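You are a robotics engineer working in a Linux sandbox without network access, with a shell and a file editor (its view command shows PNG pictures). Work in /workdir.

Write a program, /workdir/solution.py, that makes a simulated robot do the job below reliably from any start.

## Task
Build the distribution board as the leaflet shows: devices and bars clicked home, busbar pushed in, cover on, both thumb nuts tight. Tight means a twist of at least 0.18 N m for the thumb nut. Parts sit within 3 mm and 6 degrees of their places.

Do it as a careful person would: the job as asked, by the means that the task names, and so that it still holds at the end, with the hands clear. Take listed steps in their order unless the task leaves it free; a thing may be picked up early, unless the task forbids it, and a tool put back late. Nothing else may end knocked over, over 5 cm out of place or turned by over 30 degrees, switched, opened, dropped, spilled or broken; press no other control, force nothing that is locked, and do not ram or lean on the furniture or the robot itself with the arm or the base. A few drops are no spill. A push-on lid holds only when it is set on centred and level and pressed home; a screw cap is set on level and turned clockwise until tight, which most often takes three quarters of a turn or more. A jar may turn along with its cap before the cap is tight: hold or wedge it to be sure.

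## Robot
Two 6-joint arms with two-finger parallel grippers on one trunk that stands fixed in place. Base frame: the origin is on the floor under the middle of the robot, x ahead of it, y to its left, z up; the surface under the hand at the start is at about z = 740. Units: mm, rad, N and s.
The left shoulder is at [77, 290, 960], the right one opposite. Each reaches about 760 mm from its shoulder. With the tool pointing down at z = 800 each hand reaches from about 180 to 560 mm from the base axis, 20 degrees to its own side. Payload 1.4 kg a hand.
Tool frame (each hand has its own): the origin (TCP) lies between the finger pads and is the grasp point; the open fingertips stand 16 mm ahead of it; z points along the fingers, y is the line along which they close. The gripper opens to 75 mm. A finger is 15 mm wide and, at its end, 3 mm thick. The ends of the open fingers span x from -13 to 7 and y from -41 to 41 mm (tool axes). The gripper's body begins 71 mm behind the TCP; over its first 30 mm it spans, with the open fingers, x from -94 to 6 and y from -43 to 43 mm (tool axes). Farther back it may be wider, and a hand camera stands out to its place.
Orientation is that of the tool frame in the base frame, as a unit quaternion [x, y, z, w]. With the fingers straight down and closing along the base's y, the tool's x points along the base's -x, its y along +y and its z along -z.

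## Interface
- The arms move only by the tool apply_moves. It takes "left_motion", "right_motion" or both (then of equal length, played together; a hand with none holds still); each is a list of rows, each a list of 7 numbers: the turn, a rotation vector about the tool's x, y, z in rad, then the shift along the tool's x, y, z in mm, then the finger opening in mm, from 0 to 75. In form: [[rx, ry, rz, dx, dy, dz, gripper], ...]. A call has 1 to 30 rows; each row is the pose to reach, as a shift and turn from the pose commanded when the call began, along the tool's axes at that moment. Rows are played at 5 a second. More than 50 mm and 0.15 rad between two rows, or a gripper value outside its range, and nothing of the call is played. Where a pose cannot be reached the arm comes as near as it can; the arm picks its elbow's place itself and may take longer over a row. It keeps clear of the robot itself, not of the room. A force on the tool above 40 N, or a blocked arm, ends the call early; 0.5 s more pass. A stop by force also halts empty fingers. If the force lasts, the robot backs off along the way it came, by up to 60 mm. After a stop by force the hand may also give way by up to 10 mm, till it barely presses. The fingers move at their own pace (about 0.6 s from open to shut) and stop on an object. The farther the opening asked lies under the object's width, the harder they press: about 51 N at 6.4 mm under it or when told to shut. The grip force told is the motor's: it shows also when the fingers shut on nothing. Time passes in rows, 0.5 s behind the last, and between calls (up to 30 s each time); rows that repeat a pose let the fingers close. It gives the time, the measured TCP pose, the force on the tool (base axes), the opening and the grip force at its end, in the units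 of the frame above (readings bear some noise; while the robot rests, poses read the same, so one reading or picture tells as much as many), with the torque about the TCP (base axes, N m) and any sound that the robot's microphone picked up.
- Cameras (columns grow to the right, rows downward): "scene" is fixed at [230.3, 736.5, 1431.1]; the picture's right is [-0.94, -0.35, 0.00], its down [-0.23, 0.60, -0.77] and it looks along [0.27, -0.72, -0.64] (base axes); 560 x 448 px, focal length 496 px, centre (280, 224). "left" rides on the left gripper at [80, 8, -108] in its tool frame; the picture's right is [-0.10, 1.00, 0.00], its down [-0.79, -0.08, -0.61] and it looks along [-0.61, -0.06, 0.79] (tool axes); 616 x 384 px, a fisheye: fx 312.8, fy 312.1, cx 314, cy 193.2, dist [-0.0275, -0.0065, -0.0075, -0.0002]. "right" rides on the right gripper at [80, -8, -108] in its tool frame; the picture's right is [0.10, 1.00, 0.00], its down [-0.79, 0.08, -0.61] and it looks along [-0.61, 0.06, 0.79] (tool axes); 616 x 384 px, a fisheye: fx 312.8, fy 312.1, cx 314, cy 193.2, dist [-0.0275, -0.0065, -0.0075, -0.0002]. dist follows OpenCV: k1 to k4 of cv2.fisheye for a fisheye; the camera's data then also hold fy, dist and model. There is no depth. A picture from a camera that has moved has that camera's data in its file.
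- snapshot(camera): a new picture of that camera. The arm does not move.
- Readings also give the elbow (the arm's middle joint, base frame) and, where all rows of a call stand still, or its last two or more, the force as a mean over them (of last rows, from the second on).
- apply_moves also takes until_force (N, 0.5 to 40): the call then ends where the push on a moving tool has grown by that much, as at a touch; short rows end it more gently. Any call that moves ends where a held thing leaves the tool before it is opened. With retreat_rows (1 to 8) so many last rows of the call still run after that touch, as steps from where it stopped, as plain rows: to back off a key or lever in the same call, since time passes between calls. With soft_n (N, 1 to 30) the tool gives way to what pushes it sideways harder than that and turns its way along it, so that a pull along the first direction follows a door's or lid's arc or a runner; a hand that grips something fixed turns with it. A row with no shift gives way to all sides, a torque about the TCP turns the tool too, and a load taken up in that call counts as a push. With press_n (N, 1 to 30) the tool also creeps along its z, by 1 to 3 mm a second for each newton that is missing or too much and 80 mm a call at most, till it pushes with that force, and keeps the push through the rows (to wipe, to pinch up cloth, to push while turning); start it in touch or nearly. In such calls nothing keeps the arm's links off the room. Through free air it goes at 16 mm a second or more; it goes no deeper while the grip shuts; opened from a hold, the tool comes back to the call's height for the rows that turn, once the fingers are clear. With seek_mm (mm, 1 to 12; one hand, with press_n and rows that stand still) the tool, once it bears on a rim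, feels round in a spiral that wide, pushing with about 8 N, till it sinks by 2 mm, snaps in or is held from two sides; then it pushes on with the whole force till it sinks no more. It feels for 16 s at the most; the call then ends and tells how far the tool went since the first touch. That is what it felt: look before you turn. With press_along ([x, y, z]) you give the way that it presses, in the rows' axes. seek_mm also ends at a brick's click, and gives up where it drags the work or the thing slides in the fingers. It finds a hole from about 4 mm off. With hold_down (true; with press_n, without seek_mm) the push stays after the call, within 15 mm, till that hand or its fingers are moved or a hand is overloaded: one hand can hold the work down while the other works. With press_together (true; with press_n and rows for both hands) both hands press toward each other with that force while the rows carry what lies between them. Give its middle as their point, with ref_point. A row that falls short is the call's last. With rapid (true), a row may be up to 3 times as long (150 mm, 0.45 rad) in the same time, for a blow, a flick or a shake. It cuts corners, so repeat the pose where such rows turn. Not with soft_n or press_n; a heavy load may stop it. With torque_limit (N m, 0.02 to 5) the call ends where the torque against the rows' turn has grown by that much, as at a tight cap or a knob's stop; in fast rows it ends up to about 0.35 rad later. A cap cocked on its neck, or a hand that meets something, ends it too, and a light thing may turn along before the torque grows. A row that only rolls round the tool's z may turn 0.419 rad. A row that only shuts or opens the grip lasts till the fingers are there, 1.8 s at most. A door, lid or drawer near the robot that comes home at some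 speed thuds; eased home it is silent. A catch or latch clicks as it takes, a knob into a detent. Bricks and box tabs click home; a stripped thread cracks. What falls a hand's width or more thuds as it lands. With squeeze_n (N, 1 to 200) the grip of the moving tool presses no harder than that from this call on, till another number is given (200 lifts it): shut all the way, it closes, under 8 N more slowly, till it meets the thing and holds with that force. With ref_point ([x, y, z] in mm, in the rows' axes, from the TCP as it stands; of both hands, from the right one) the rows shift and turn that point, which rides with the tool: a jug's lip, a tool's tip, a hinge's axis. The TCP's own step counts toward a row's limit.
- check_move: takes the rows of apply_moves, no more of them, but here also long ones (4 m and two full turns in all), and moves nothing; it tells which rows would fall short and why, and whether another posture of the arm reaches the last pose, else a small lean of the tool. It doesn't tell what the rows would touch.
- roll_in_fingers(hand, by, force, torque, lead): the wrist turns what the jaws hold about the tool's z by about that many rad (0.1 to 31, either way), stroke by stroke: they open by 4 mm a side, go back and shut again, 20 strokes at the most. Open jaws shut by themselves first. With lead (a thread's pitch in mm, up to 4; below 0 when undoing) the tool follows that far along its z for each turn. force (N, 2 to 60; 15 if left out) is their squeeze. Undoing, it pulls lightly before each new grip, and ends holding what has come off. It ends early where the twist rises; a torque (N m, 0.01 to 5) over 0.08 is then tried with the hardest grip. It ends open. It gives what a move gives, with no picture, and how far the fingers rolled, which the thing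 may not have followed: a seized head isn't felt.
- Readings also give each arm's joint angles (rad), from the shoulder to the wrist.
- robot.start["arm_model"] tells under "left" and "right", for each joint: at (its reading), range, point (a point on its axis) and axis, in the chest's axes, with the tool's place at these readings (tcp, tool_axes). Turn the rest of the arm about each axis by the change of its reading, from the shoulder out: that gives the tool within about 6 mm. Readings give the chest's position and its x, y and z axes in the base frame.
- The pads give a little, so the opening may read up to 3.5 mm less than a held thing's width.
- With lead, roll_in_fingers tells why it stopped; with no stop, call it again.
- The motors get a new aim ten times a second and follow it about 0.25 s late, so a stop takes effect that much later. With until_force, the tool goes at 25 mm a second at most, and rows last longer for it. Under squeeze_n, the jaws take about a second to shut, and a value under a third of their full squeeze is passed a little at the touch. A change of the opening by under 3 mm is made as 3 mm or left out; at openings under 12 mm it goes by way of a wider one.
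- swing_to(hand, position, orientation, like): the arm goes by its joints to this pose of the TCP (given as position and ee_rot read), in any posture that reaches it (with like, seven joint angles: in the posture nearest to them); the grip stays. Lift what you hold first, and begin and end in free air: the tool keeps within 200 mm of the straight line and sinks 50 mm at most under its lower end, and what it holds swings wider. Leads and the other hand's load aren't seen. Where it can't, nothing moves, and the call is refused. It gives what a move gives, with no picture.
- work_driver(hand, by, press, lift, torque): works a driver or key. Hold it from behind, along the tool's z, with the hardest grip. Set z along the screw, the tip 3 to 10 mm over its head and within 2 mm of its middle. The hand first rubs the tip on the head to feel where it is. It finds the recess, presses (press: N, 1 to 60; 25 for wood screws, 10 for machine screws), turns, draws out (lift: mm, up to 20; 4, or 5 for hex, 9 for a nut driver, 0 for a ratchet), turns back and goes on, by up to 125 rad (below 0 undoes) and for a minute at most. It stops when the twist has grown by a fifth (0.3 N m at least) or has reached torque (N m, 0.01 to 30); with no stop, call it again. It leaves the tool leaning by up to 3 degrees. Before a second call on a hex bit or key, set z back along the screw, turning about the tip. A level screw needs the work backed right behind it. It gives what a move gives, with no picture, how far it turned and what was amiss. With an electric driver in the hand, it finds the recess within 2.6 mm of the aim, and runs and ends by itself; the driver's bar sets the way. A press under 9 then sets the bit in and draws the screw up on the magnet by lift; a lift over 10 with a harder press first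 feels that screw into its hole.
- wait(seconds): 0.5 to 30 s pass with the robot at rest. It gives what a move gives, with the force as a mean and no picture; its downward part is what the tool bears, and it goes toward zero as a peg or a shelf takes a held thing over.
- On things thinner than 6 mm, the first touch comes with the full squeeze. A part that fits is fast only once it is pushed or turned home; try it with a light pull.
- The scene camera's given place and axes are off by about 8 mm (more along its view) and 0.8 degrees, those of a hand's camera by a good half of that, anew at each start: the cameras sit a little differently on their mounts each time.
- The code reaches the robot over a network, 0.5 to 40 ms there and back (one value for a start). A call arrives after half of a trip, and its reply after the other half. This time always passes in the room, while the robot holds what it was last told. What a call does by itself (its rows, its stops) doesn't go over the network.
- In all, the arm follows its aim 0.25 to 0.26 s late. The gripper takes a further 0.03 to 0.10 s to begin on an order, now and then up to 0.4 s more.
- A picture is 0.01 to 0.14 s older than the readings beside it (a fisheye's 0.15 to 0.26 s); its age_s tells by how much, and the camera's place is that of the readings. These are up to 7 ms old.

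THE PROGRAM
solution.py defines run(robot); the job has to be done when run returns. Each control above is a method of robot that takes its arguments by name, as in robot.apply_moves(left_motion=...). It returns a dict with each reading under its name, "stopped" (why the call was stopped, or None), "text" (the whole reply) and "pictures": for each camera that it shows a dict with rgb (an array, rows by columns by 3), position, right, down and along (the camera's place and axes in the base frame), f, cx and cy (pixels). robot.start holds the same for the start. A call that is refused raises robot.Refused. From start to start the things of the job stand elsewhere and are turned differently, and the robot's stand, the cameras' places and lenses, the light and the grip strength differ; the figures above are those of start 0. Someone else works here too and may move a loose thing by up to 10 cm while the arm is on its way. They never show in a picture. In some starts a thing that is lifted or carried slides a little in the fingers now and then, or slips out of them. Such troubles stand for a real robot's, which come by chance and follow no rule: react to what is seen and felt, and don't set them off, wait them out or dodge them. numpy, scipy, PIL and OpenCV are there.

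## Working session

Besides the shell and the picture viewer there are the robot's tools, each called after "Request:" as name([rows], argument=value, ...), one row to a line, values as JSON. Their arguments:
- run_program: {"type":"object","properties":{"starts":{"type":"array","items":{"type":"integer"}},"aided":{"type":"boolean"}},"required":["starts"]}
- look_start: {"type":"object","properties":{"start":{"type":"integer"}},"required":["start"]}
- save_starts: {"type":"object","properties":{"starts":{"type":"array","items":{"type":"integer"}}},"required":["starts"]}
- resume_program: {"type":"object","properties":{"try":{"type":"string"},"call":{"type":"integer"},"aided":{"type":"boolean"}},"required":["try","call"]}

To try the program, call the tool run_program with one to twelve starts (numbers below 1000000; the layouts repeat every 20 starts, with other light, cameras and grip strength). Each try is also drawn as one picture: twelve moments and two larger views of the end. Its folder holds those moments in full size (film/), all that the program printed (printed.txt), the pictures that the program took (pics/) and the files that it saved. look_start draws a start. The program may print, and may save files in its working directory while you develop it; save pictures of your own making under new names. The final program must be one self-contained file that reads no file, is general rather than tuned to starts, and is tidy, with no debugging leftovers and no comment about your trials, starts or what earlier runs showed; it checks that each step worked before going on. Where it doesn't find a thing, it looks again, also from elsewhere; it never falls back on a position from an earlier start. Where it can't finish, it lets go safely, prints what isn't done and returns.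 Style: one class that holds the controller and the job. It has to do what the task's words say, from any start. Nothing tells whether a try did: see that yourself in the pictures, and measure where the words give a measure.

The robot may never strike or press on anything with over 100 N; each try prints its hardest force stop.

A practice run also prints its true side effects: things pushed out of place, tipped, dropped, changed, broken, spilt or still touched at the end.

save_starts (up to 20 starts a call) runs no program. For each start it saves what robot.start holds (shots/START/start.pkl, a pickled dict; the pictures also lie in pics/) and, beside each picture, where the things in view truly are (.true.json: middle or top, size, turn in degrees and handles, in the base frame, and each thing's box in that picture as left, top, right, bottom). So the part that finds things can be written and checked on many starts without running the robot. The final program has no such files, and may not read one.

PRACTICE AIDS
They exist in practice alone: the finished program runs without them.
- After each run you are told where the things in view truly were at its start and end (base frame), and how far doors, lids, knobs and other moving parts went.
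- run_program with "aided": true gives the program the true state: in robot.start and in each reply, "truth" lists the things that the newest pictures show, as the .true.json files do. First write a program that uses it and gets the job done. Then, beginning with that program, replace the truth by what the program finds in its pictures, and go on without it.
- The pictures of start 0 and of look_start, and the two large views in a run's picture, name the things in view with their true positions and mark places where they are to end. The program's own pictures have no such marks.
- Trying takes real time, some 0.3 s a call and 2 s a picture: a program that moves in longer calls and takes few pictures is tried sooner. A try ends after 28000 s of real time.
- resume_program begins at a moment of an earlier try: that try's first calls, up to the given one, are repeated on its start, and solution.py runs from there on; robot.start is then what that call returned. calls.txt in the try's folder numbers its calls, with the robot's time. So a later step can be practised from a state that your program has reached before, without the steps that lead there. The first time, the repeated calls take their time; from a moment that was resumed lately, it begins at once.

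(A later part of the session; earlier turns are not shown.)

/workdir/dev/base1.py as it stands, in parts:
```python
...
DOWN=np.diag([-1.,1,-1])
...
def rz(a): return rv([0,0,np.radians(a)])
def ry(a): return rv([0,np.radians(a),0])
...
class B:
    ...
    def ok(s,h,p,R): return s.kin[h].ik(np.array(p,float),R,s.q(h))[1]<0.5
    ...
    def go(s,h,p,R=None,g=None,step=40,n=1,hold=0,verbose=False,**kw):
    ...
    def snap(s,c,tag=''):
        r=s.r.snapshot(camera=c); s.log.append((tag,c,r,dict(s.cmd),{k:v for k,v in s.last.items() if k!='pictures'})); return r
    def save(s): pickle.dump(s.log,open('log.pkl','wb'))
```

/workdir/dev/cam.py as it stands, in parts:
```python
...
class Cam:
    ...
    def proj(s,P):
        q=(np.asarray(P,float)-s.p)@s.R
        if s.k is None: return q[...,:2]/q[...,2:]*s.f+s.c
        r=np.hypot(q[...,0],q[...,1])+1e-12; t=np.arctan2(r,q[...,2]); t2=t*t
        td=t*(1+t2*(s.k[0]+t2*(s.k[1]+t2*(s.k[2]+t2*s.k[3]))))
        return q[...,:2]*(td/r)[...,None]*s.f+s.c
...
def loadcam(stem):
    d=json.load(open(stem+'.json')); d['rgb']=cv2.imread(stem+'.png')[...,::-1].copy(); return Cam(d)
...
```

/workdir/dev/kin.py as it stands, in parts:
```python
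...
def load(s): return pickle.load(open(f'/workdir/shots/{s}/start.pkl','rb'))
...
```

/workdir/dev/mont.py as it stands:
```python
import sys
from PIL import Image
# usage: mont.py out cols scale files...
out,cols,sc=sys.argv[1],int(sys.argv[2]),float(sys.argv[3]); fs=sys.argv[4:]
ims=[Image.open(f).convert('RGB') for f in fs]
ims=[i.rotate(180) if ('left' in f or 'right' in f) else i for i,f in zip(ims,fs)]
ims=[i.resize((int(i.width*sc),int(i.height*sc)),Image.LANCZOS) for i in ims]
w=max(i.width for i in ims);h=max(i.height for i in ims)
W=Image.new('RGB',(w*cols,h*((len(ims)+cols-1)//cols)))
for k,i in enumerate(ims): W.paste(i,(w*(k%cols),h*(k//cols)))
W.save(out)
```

View /workdir/tmp/a.png

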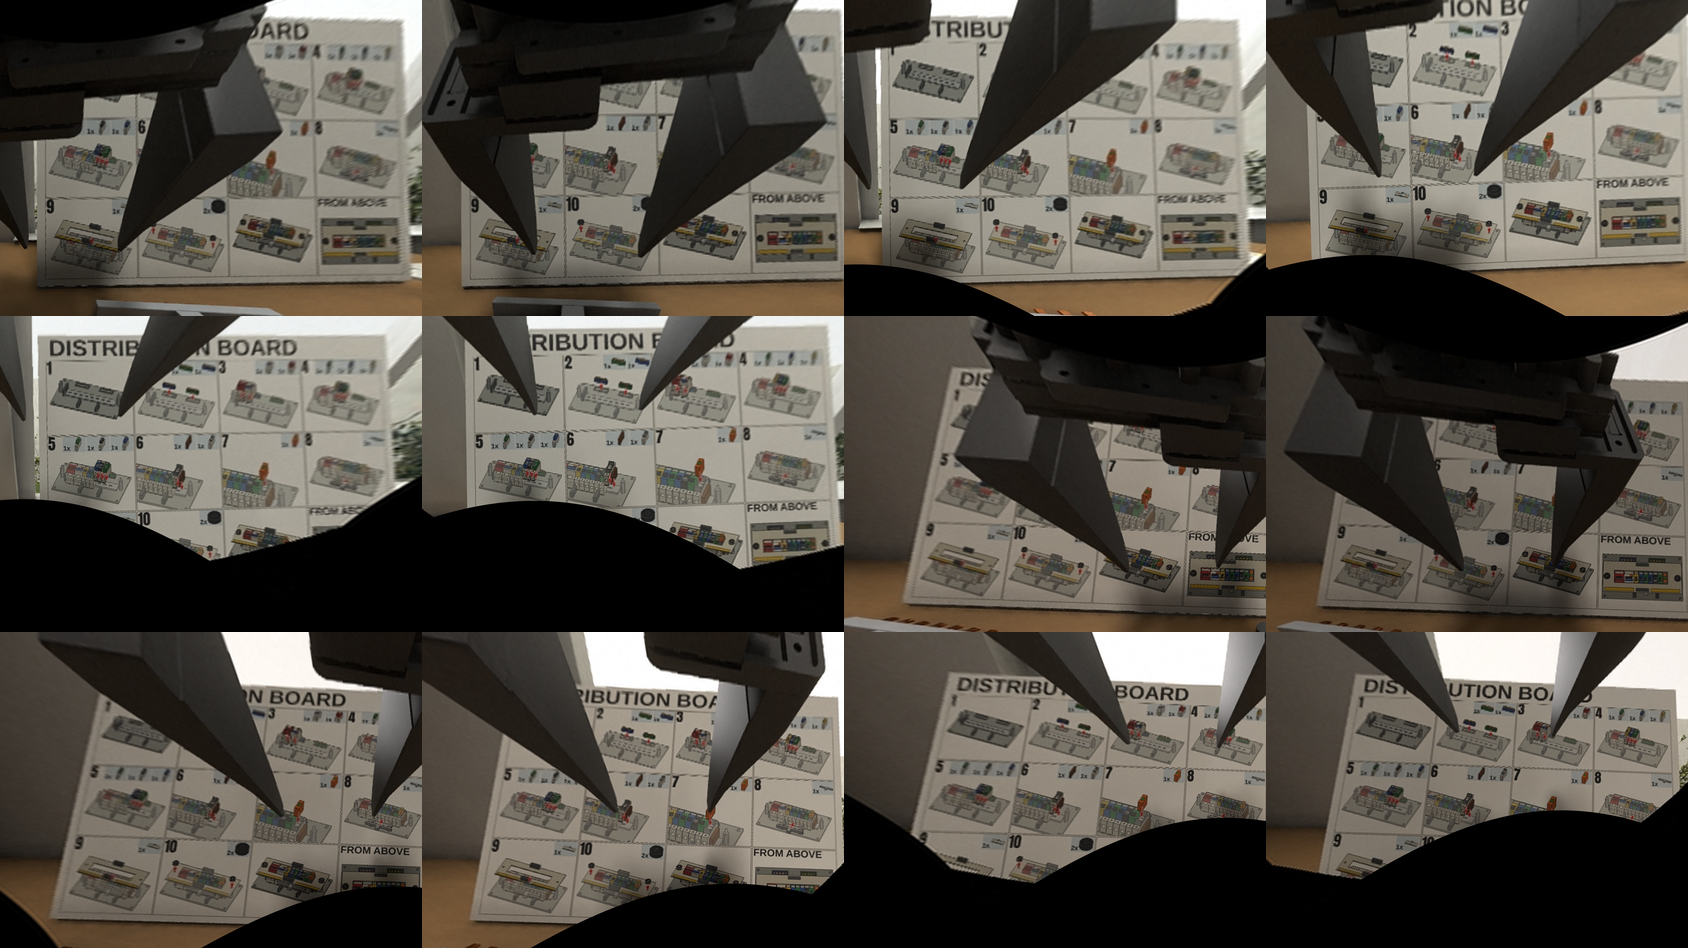

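```bash
cd /workdir; python3 - <<'E'
from PIL import Image
def cr(i,x0,y0,x1,y1):
    im=Image.open(f'tmp/leaf{i}.png'); ox=(i%4)*422; oy=(i//4)*316
    b=[int((x0-ox)/0.3),int((y0-oy)/0.3),int((x1-ox)/0.3),int((y1-oy)/0.3)]
    return im.crop(b).resize((560,460),Image.LANCZOS)
L=[cr(5,560,350,660,432),cr(10,1105,695,1205,777),cr(11,1585,705,1685,787),cr(4,42,432,142,514),cr(5,562,426,662,508),cr(5,650,424,750,506),cr(9,745,772,843,854),cr(7,1590,528,1686,612),cr(2,888,196,988,278)]
W=Image.new('RGB',(1680,1380))
for k,i in enumerate(L): W.paste(i,(560*(k%3),460*(k//3)))
W=W.point(lambda v:min(255,int(v*1.5)))
W.save('tmp/a.png')
E
```

```text
(no output)
```

View /workdir/tmp/a.png

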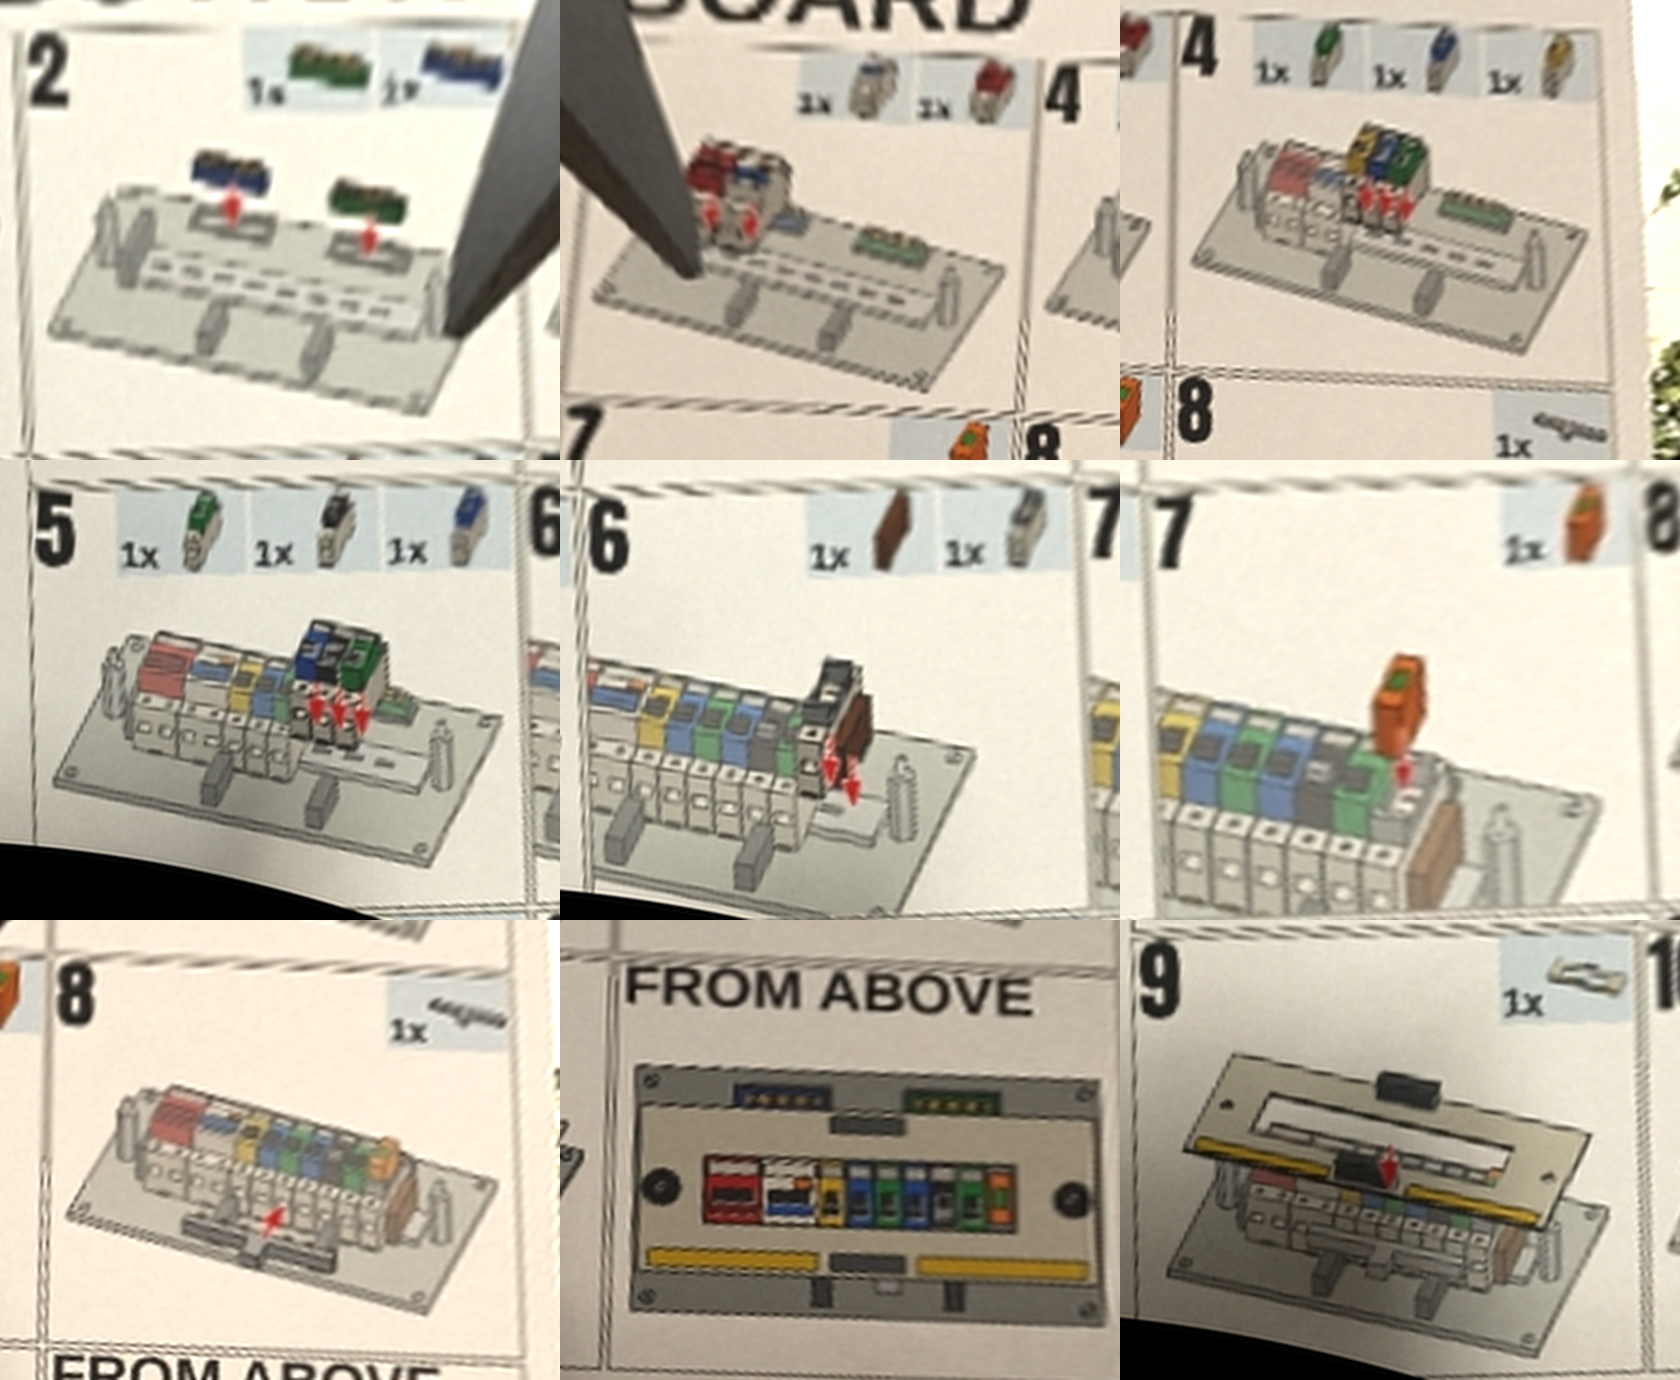

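```bash
cd /workdir; cat dev/base1.py > solution.py; cat >> solution.py <<'E'
def view(b,h,T,yaw,pit,dist,ang=22,zmin=830):
    R=rz(yaw)@ry(-pit)@DOWN
    a=np.radians(ang)
    d=np.array([-np.sin(a),0,np.cos(a)])
    while True:
        p=np.array(T)-R@(d*dist)-R@np.array([80,0,-108.])
        if p[2]>=zmin and (p+R@np.array([80,0,-108.]))[2]>zmin+15: break
        dist+=5
    if b.ok(h,p,R):
        p0=b.cmd[h][0]
        if np.linalg.norm(p0-p)>150 and min(p0[2],p[2])<870:
            b.go(h,(p0+p)/2*[1,1,0]+[0,0,900],R) 
        b.go(h,p,R,hold=2); b.snap(h,str(T))
def run(robot):
    b=B(robot)
    b.go('left',[300,420,1000],DOWN)
    h='right'
    for T,yaw,pit,dist in [([480,-55,745],0,0,330),([480,-55,745],0,-20,280),([480,-55,745],0,20,280),([480,-55,745],60,0,280),([480,-55,745],85,25,260),([480,-55,745],-60,0,280),
        ([480,-140,745],0,0,170),([480,-55,745],0,0,170),([480,30,745],0,0,170),([480,-140,745],0,30,170),([480,30,745],10,30,170),([530,-120,745],80,20,170),
        ([332,-146,747],0,0,150),([332,-146,747],90,20,150),([242,-192,747],0,0,150),([242,-192,747],100,20,150),([341,-409,747],0,0,150),([341,-409,747],-90,20,150),([386,-252,747],0,0,150),
        ([546,-283,747],0,0,150),([546,-283,747],60,20,150),([593,-426,747],0,0,260),([593,-426,747],-70,0,260),([634,-9,747],20,20,150),([328,-39,757],80,20,150),([328,-39,757],20,0,150)]:
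        view(b,h,T,yaw,pit,dist,zmin=830 if T[0]>400 and abs(T[1])<200 else 800)
    b.go(h,[300,-420,1000],DOWN)
    h='left'
    for T,yaw,pit,dist in [([480,-55,745],0,0,330),([480,-55,745],-40,0,280),([480,-55,745],-80,20,280),([350,192,780],0,0,150),([350,192,780],-80,30,150),([389,286,780],0,40,150),([457,382,760],0,0,150),([457,382,760],70,20,150),([457,382,760],0,40,150),([624,142,747],-20,20,150)]:
        view(b,h,T,yaw,pit,dist,zmin=850)
    b.go(h,[300,420,1000],DOWN)
    b.snap('scene')
    b.save()
E
```

```text
(no output)
```

Request:
run_program(starts=[0], aided=true)

```text
start 0: the program ran to its end; ended at 95 s after 63 calls; force stops 0; side effects: none; picture: runs/004_start0/film.png
truly, at the start (base frame, mm): comb busbar middle [634.0, -9.0, 747.0], turned -99.0 degrees; board cover middle [593.0, -426.0, 751.0], turned 4.0 degrees; main switch middle [457.0, 382.0, 758.0], turned 11.0 degrees; earth leakage breaker middle [328.0, -39.0, 758.0], turned 179.0 degrees; circuit breaker middle [635.0, 300.0, 777.0], turned -114.0 degrees; circuit breaker middle [533.0, 124.0, 777.0], turned -89.0 degrees; circuit breaker middle [350.0, 192.0, 777.0], turned -97.0 degrees; circuit breaker middle [389.0, 286.0, 777.0], turned -90.0 degrees; circuit breaker middle [349.0, 122.0, 777.0], turned -84.0 degrees; circuit breaker middle [495.0, 176.0, 777.0], turned -61.0 degrees; arrester socket middle [341.0, -409.0, 749.0], turned 178.0 degrees; end stop middle [242.0, -192.0, 745.0], turned -166.0 degrees; arrester cartridge middle [332.0, -146.0, 747.0], turned -19.0 degrees; neutral bar middle [546.0, -283.0, 747.0], turned -140.0 degrees; earth bar middle [624.0, 142.0, 747.0], turned 73.0 degrees; thumb nut middle [386.0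, -252.0, 746.0], turned -71.0 degrees
truly, at the end (base frame, mm): comb busbar middle [634.0, -9.0, 747.0], turned -99.0 degrees; board cover middle [593.0, -426.0, 751.0], turned 4.0 degrees; main switch middle [457.0, 382.0, 758.0], turned 11.0 degrees; earth leakage breaker middle [328.0, -39.0, 758.0], turned 179.0 degrees; circuit breaker middle [635.0, 300.0, 777.0], turned -114.0 degrees; circuit breaker middle [533.0, 124.0, 777.0], turned -89.0 degrees; circuit breaker middle [350.0, 192.0, 777.0], turned -97.0 degrees; circuit breaker middle [389.0, 286.0, 777.0], turned -90.0 degrees; circuit breaker middle [349.0, 122.0, 777.0], turned -84.0 degrees; circuit breaker middle [495.0, 176.0, 777.0], turned -61.0 degrees; arrester socket middle [341.0, -409.0, 749.0], turned 178.0 degrees; end stop middle [242.0, -192.0, 745.0], turned -166.0 degrees; arrester cartridge middle [253.0, -96.0, 747.0], turned -5.0 degrees; neutral bar middle [546.0, -283.0, 747.0], turned -140.0 degrees; earth bar middle [624.0, 142.0, 747.0], turned 73.0 degrees; thumb nut middle [386.0, -252.0, 746.0], turned -71.0 degrees
None t 43.0
right go [ 355.44 -409.    801.26] err [-1.14  3.   -0.06] [-0.11 -0.11 -0.11] F [0.6, 0.7, -0.2] w 75.0 stop None t 44.7
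right go [ 341.   -404.02  802.93] err [ 0.3   0.02 -0.23] [ 0.13 -0.12  0.27] F [-0.2, 0.5, 0.0] w 75.0 stop None t 48.2
right go [ 370.72 -328.01  900.  ] err [-1.12 -0.49  1.1 ] [-0.23 -0.11 -0.34] F [-1.6, -0.1, -0.4] w 75.0 stop None t 51.4
right go [ 400.44 -252.    801.26] err [0.46 0.6  1.24] [ 0.   -0.11  0.  ] F [0.1, -0.2, 0.5] w 75.0 stop None t 53.1
right go [ 543.51 -287.32  802.93] err [0.99 1.12 1.97] [-0.27 -0.34 -0.28] F [-2.1, -0.2, -0.9] w 75.0 stop None t 55.8
right go [ 436.19 -160.67  900.  ] err [1.11 0.67 1.6 ] [ 0.17 -0.31 -0.02] F [1.9, 0.4, -0.6] w 75.0 stop None t 57.4
right go [328.88 -34.02 801.78] err [ 0.82 -0.78  2.62] [ 0.18 -0.15  0.01] F [-1.3, -1.7, 0.3] w 75.0 stop None t 59.4
right go [345.09 -32.78 801.99] err [-0.99  1.78  1.91] [ 0.13 -0.09  0.15] F [-0.5, -0.7, 0.9] w 75.0 stop None t 62.2
right go [ 300 -420 1000] err [-2.8  0.1 -0.1] [-0.11  0.11 -0.23] F [-1.6, 0.6, -0.9] w 75.0 stop None t 64.9
left go [466.93  19.1  878.96] err [1.07 1.8  1.84] [-0.08 -0.46  0.54] F [-0.2, 0.7, -0.6] w 75.0 stop None t 68.3
left go [411.94 105.55 900.  ] err [-1.24  0.15 -2.6 ] [ 0.    0.23 -0.23] F [-0.4, 0.0, -0.4] w 75.0 stop None t 71.2
left go [356.95 192.   852.8 ] err [ 0.35 -0.6  -1.6 ] [0.   0.34 0.11] F [1.0, -0.1, 0.0] w 75.0 stop None t 72.7
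left go [343.36 229.68 852.68] err [ 1.54  0.32 -0.18] [ 0.14 -0.08  0.02] F [-0.4, 0.6, 1.2] w 75.0 stop None t 76.1
left go [325.46 286.   851.97] err [-1.26  0.2  -0.17] [-0.25  0.27  0.03] F [-0.2, 0.0, -1.2] w 75.0 stop None t 79.2
left go [390.96 334.   900.  ] err [-1.26 -0.3   0.2 ] [-0.46 -0.23  0.23] F [-1.0, -0.7, -0.2] w 75.0 stop None t 80.9
left go [456.46 382.   851.34] err [ 0.04 -0.7   0.46] [-0.23 -0.34  0.23] F [-0.5, -0.4, -0.5] w 75.0 stop None t 82.5
left go [443.85 345.88 853.08] err [ 0.35  0.92 -1.58] [-0.44  0.31 -0.05] F [0.3, -0.4, 0.6] w 75.0 stop None t 85.4
left go [358.14 382.   850.75] err [-0.24  0.1   0.05] [-0.32  0.23 -0.12] F [0.6, 0.2, 0.3] w 75.0 stop None t 88.3
left go [468.29 270.29 900.  ] err [-1.39  0.11  2.1 ] [-0.39 -0.04  0.29] F [0.7, -0.3, -1.2] w 75.0 stop None t 90.0
left go [578.45 158.58 851.23] err [-1.65  3.42  2.17] [-0.23 -0.32 -0.26] F [-1.5, -0.2, 0.3] w 75.0 stop None t 91.9
left go [ 300  420 1000] err [-0.6 -0.2 -1.4] [-0.46  0.34  0.34] F [-1.1, -0.7, 0.0] w 75.0 stop None t 94.6
```

```bash
cd /workdir; ls runs; ls runs/004_start0/pics/*png | wc -l; python3 dev/mont.py tmp/a.png 3 1 $(ls runs/004_start0/pics/*right.png | sed -n 2,13p)
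```

```text
002_start0
003_start0
004_start0
29
```

View /workdir/tmp/a.png

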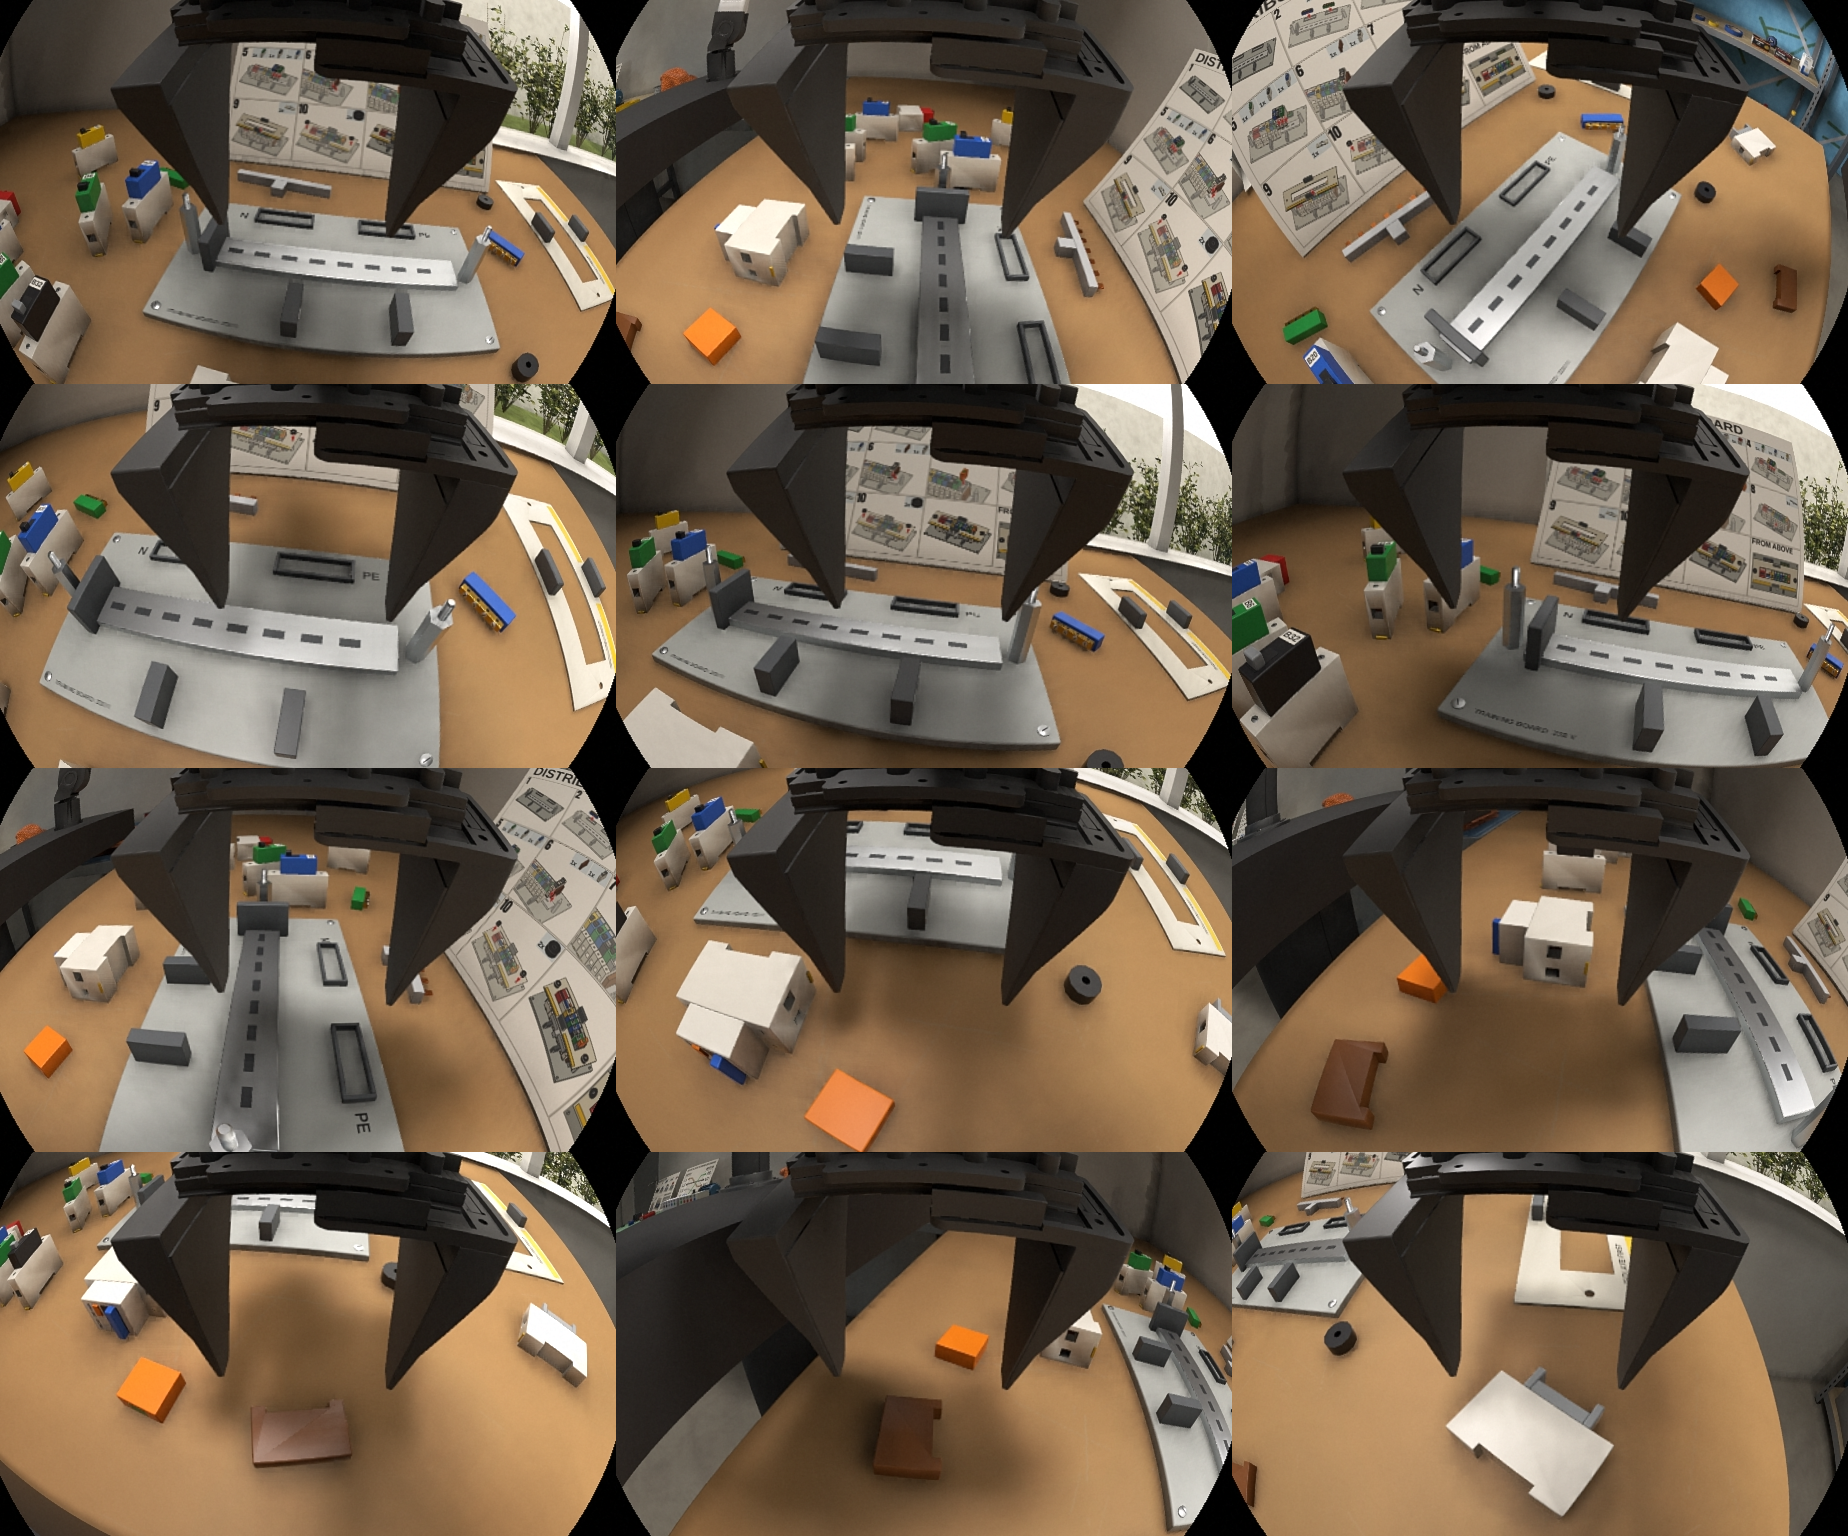

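```bash
cd /workdir; python3 dev/mont.py tmp/a.png 3 1 $(ls runs/004_start0/pics/*right.png | sed -n 14,30p) $(ls runs/004_start0/pics/*left.png | sed -n 3,30p)
```

```text
(no output)
```

View /workdir/tmp/a.png

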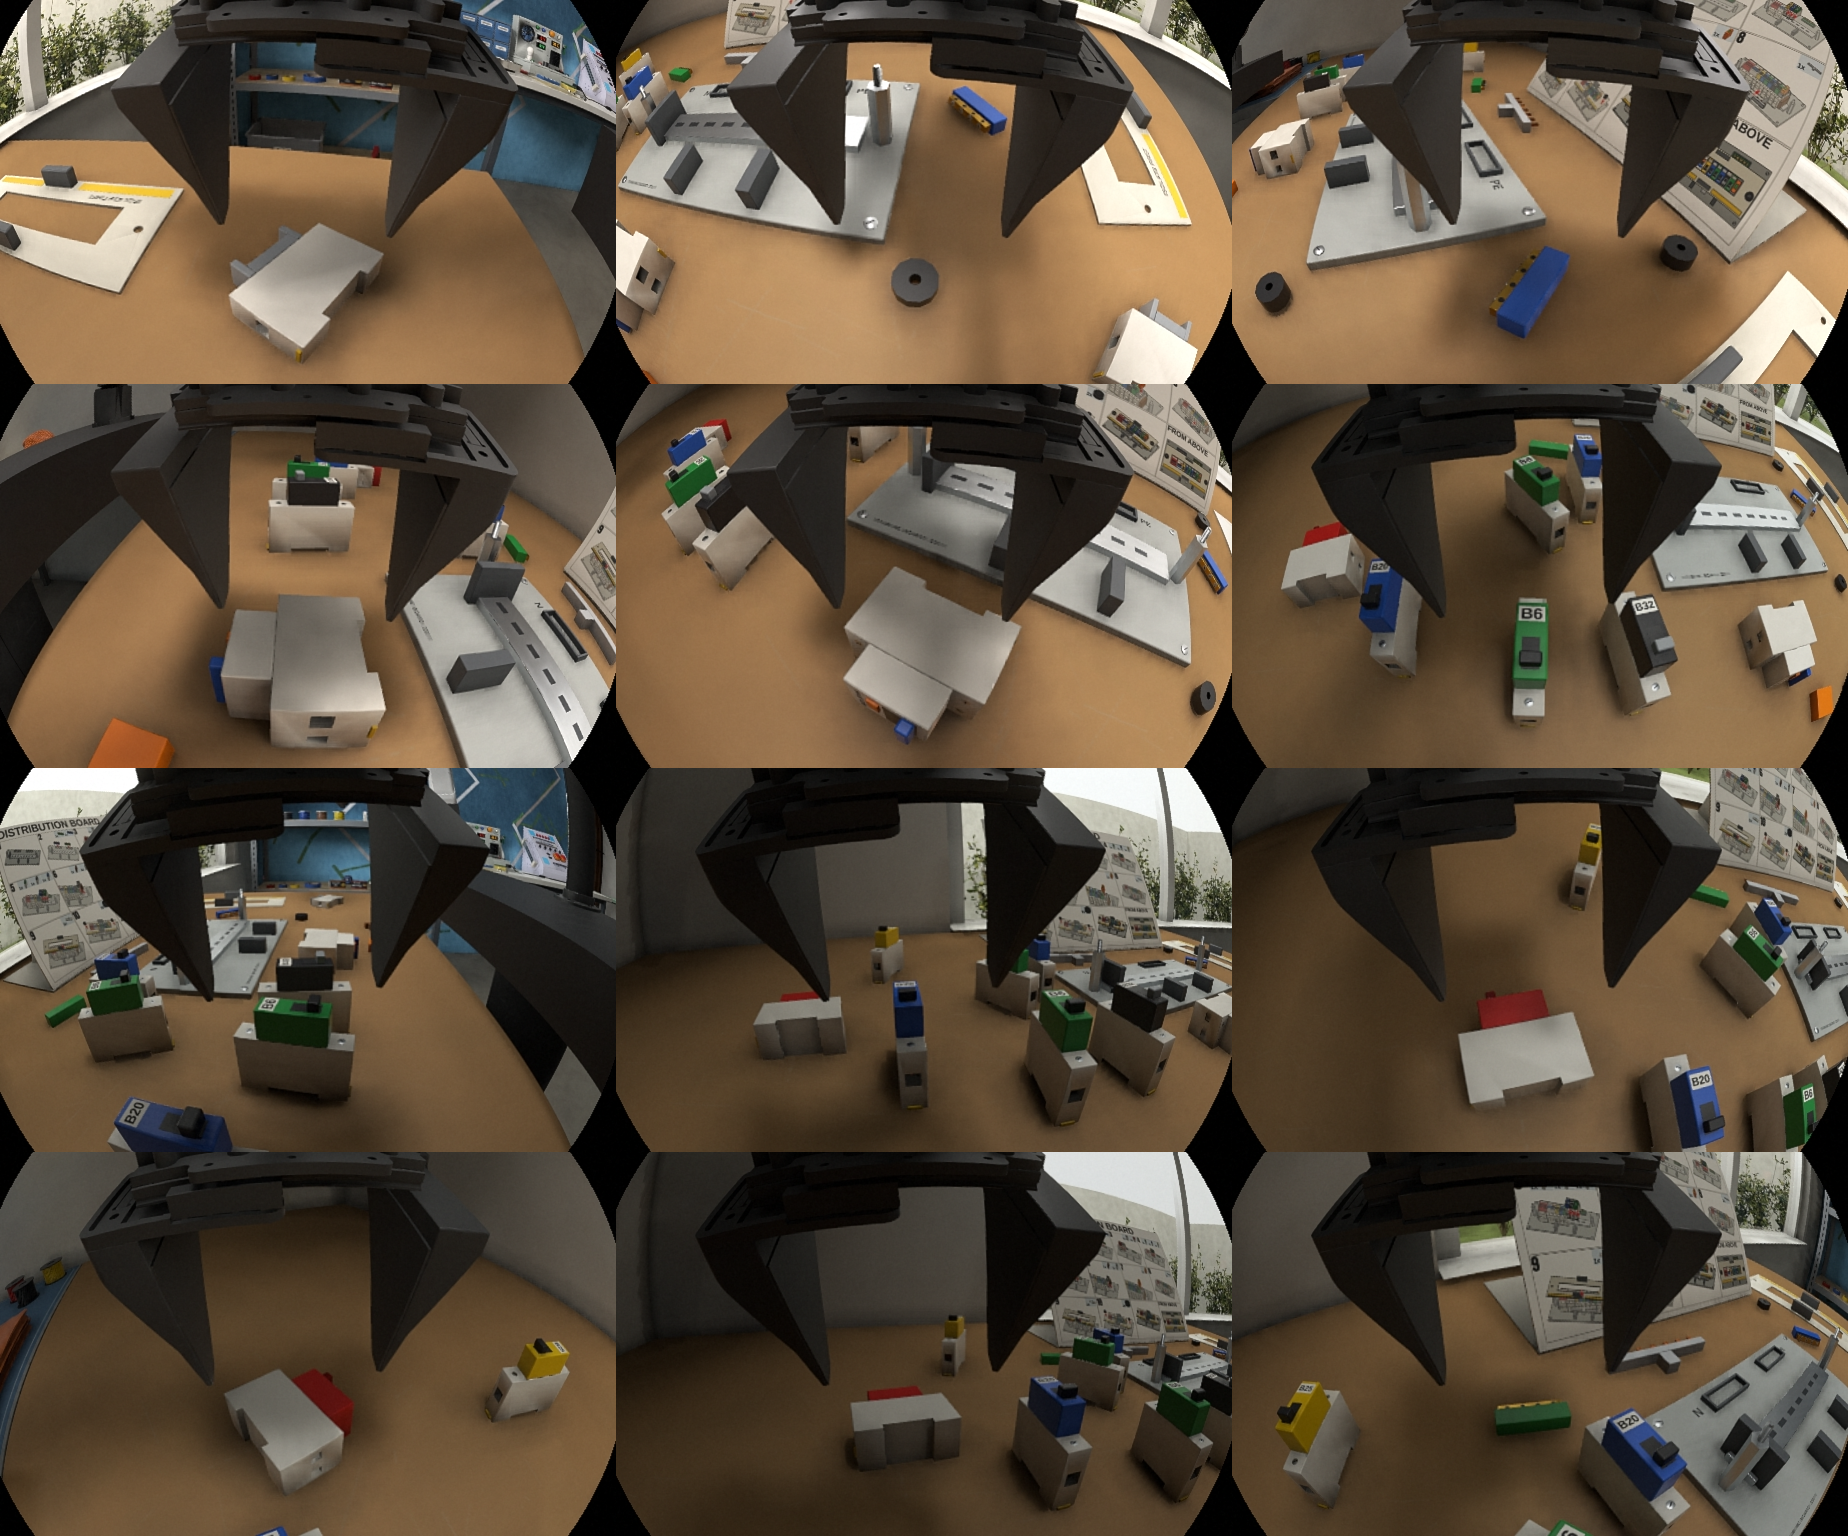

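```bash
cd /workdir/dev; python3 - <<'E'
from cam import *
from PIL import Image
W=Image.new('RGB',(1600,1280))
for s in range(20):
    im=Image.open(f'../shots/{s}/pics/000_scene.png').convert('RGB')
    c=loadcam(f'../shots/{s}/pics/000_scene')
    sc=0.5
    U,V=np.meshgrid(np.arange(0,640,1/sc),np.arange(0,400,1/sc))
    up=np.array([np.sin(np.radians(25.7)),0,np.cos(np.radians(25.7))])
    P=np.array([690,260,740.])+U[...,None]*np.array([0,-1,0])+(340-V)[...,None]*up
    uv=c.proj(P).astype(np.float32)
    W.paste(Image.fromarray(cv2.remap(c.rgb,uv[...,0],uv[...,1],cv2.INTER_LANCZOS4)).resize((400,256),Image.LANCZOS),(400*(s%4),256*(s//4)))
    out=[]
    T=json.load(open(f'../shots/{s}/pics/000_scene.true.json'))['things']
    for t in T:
        if t['name']=='circuit breaker':
            b=t['box']; a=c.rgb[b[1]:b[3],b[0]:b[2]]
            p=c.proj(np.array(t['centre'])+[0,0,22]).astype(int)
            a=c.rgb[p[1]-3:p[1]+4,p[0]-3:p[0]+4].reshape(-1,3).astype(int)
            m=np.median(a,0)
            out.append('k' if m.max()<50 and np.ptp(m)<15 else 'B' if m[2]>m[0]*1.3 and m[2]>m[1] else 'G' if m[1]>m[0]*1.2 else 'Y' if m[2]<0.35*m[0] else '?')
    print(s,''.join(out),c.p)
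W.save('../tmp/a.png')
E
```

```text
0 ?????? [ 230.3  736.5 1431.1]Traceback (most recent call last):
  File "<stdin>", line 17, in <module>
KeyError: 'box'
```

View /workdir/tmp/a.png

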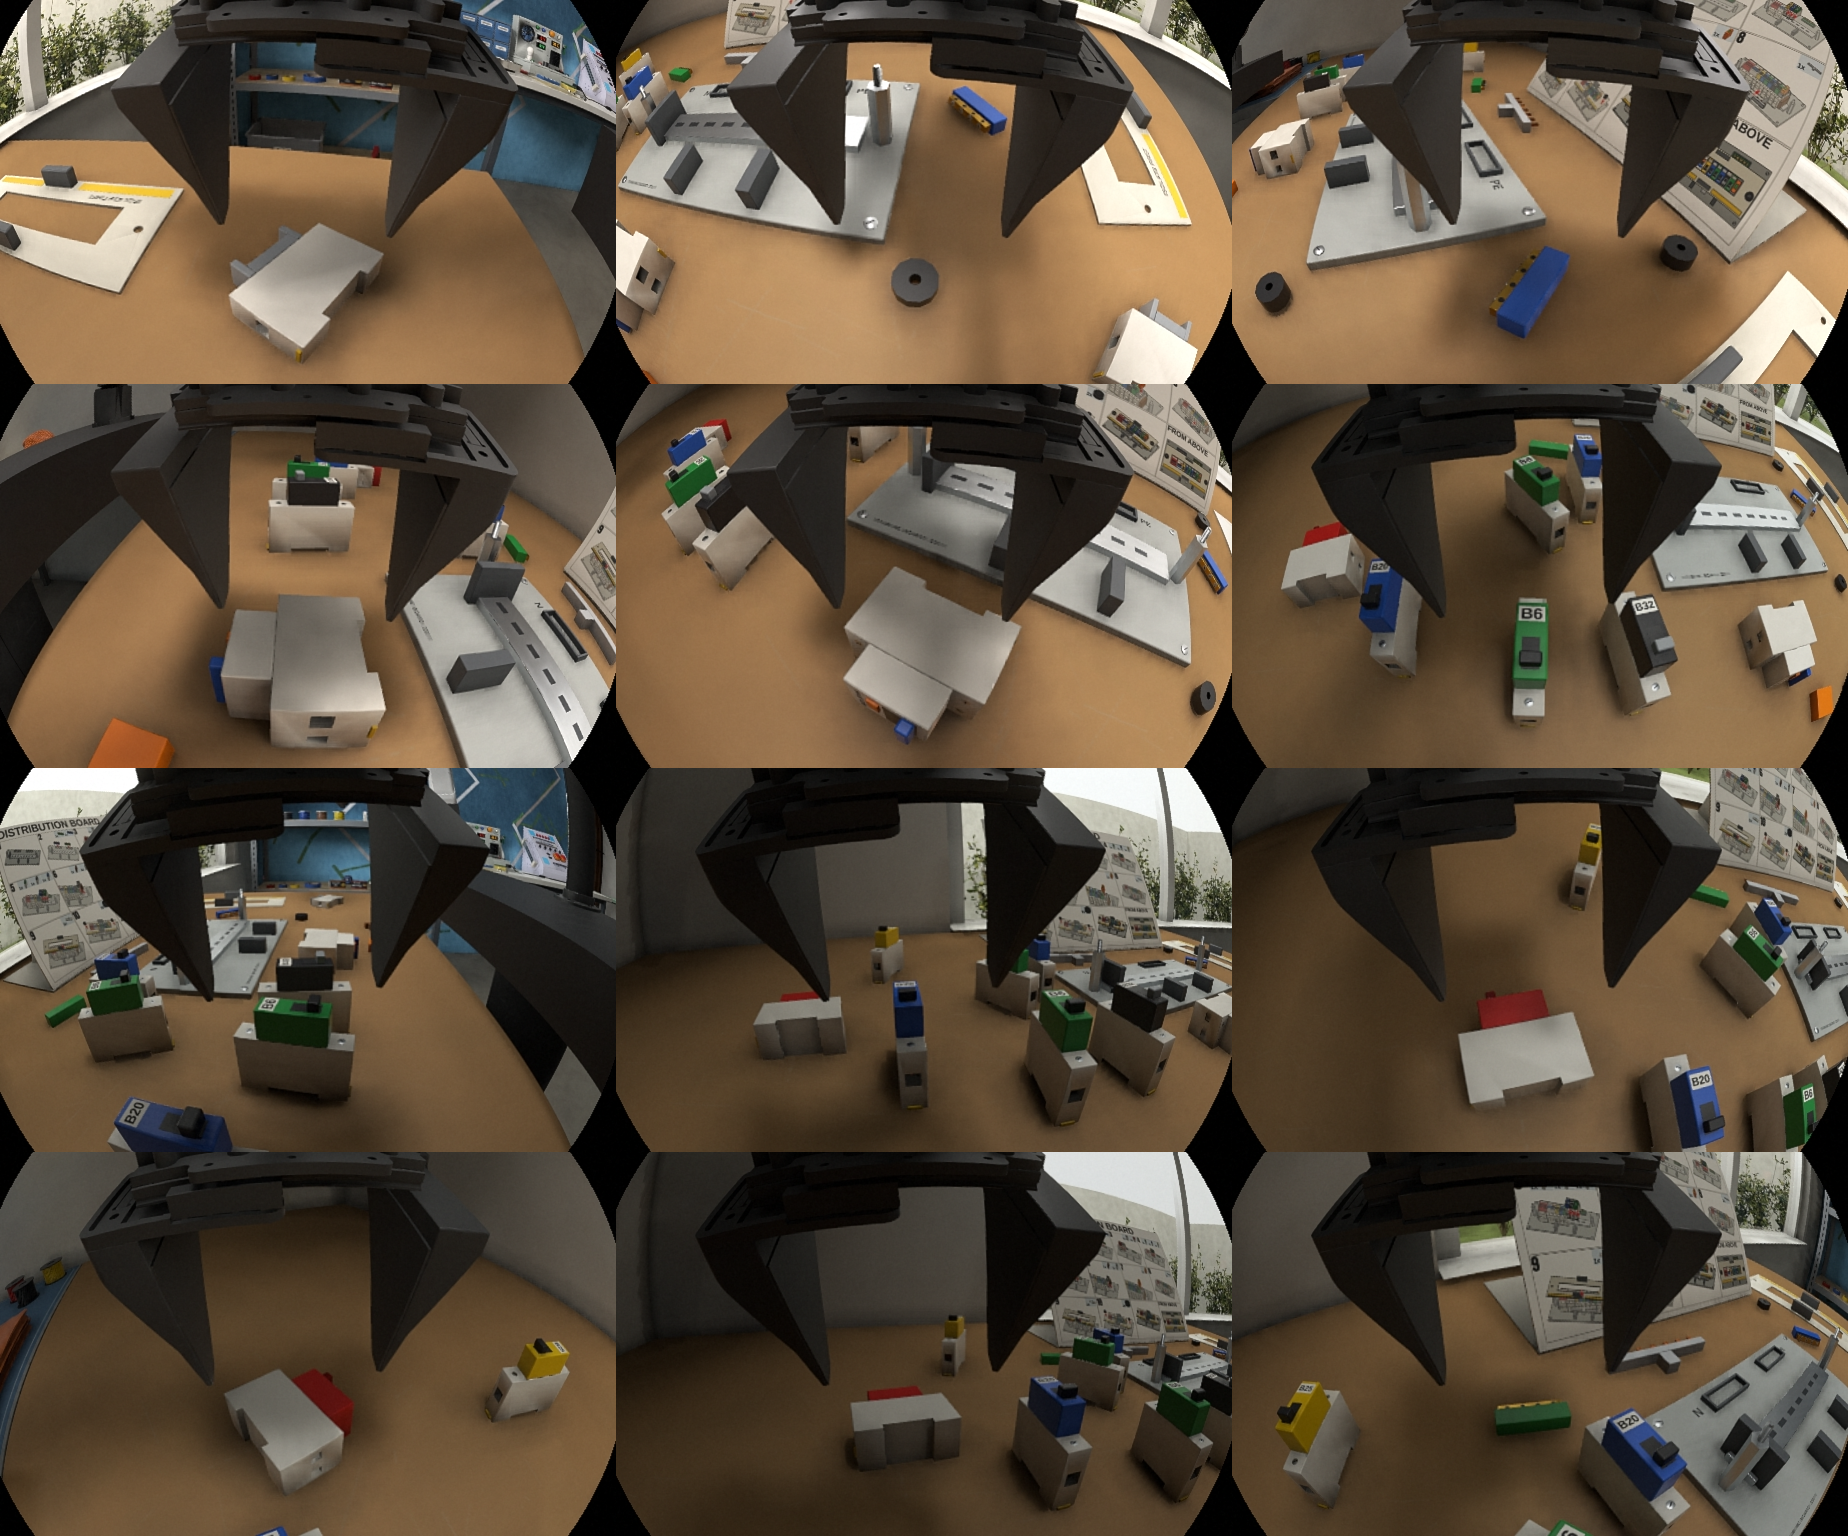

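```bash
cd /workdir; cat dev/base1.py > solution.py; cat >> solution.py <<'E'
def run(robot):
    b=B(robot)
    b.go('left',[280,400,1000],DOWN)
    for h,sg in (('right',-1),('left',1)):
        for p,yaw,pit,g in (([280,sg*330,1000],0,0,75),([430,sg*350,980],0,0,0),([570,sg*330,960],0,20,75),([300,sg*60,1000],-sg*15,0,75),([440,sg*90,960],-sg*15,5,75),([560,sg*110,950],-sg*15,25,75)):
            if b.go(h,p,rz(yaw)@ry(-pit)@DOWN,g,hold=2): b.snap(h)
        if h=='right':
            b.go(h,[620,-170,880],rz(0)@ry(-45)@DOWN,g,hold=2); b.snap(h)
        b.go(h,[280,sg*400,1000],DOWN)
    b.snap('scene')
    b.save()
E
```

```text
(no output)
```

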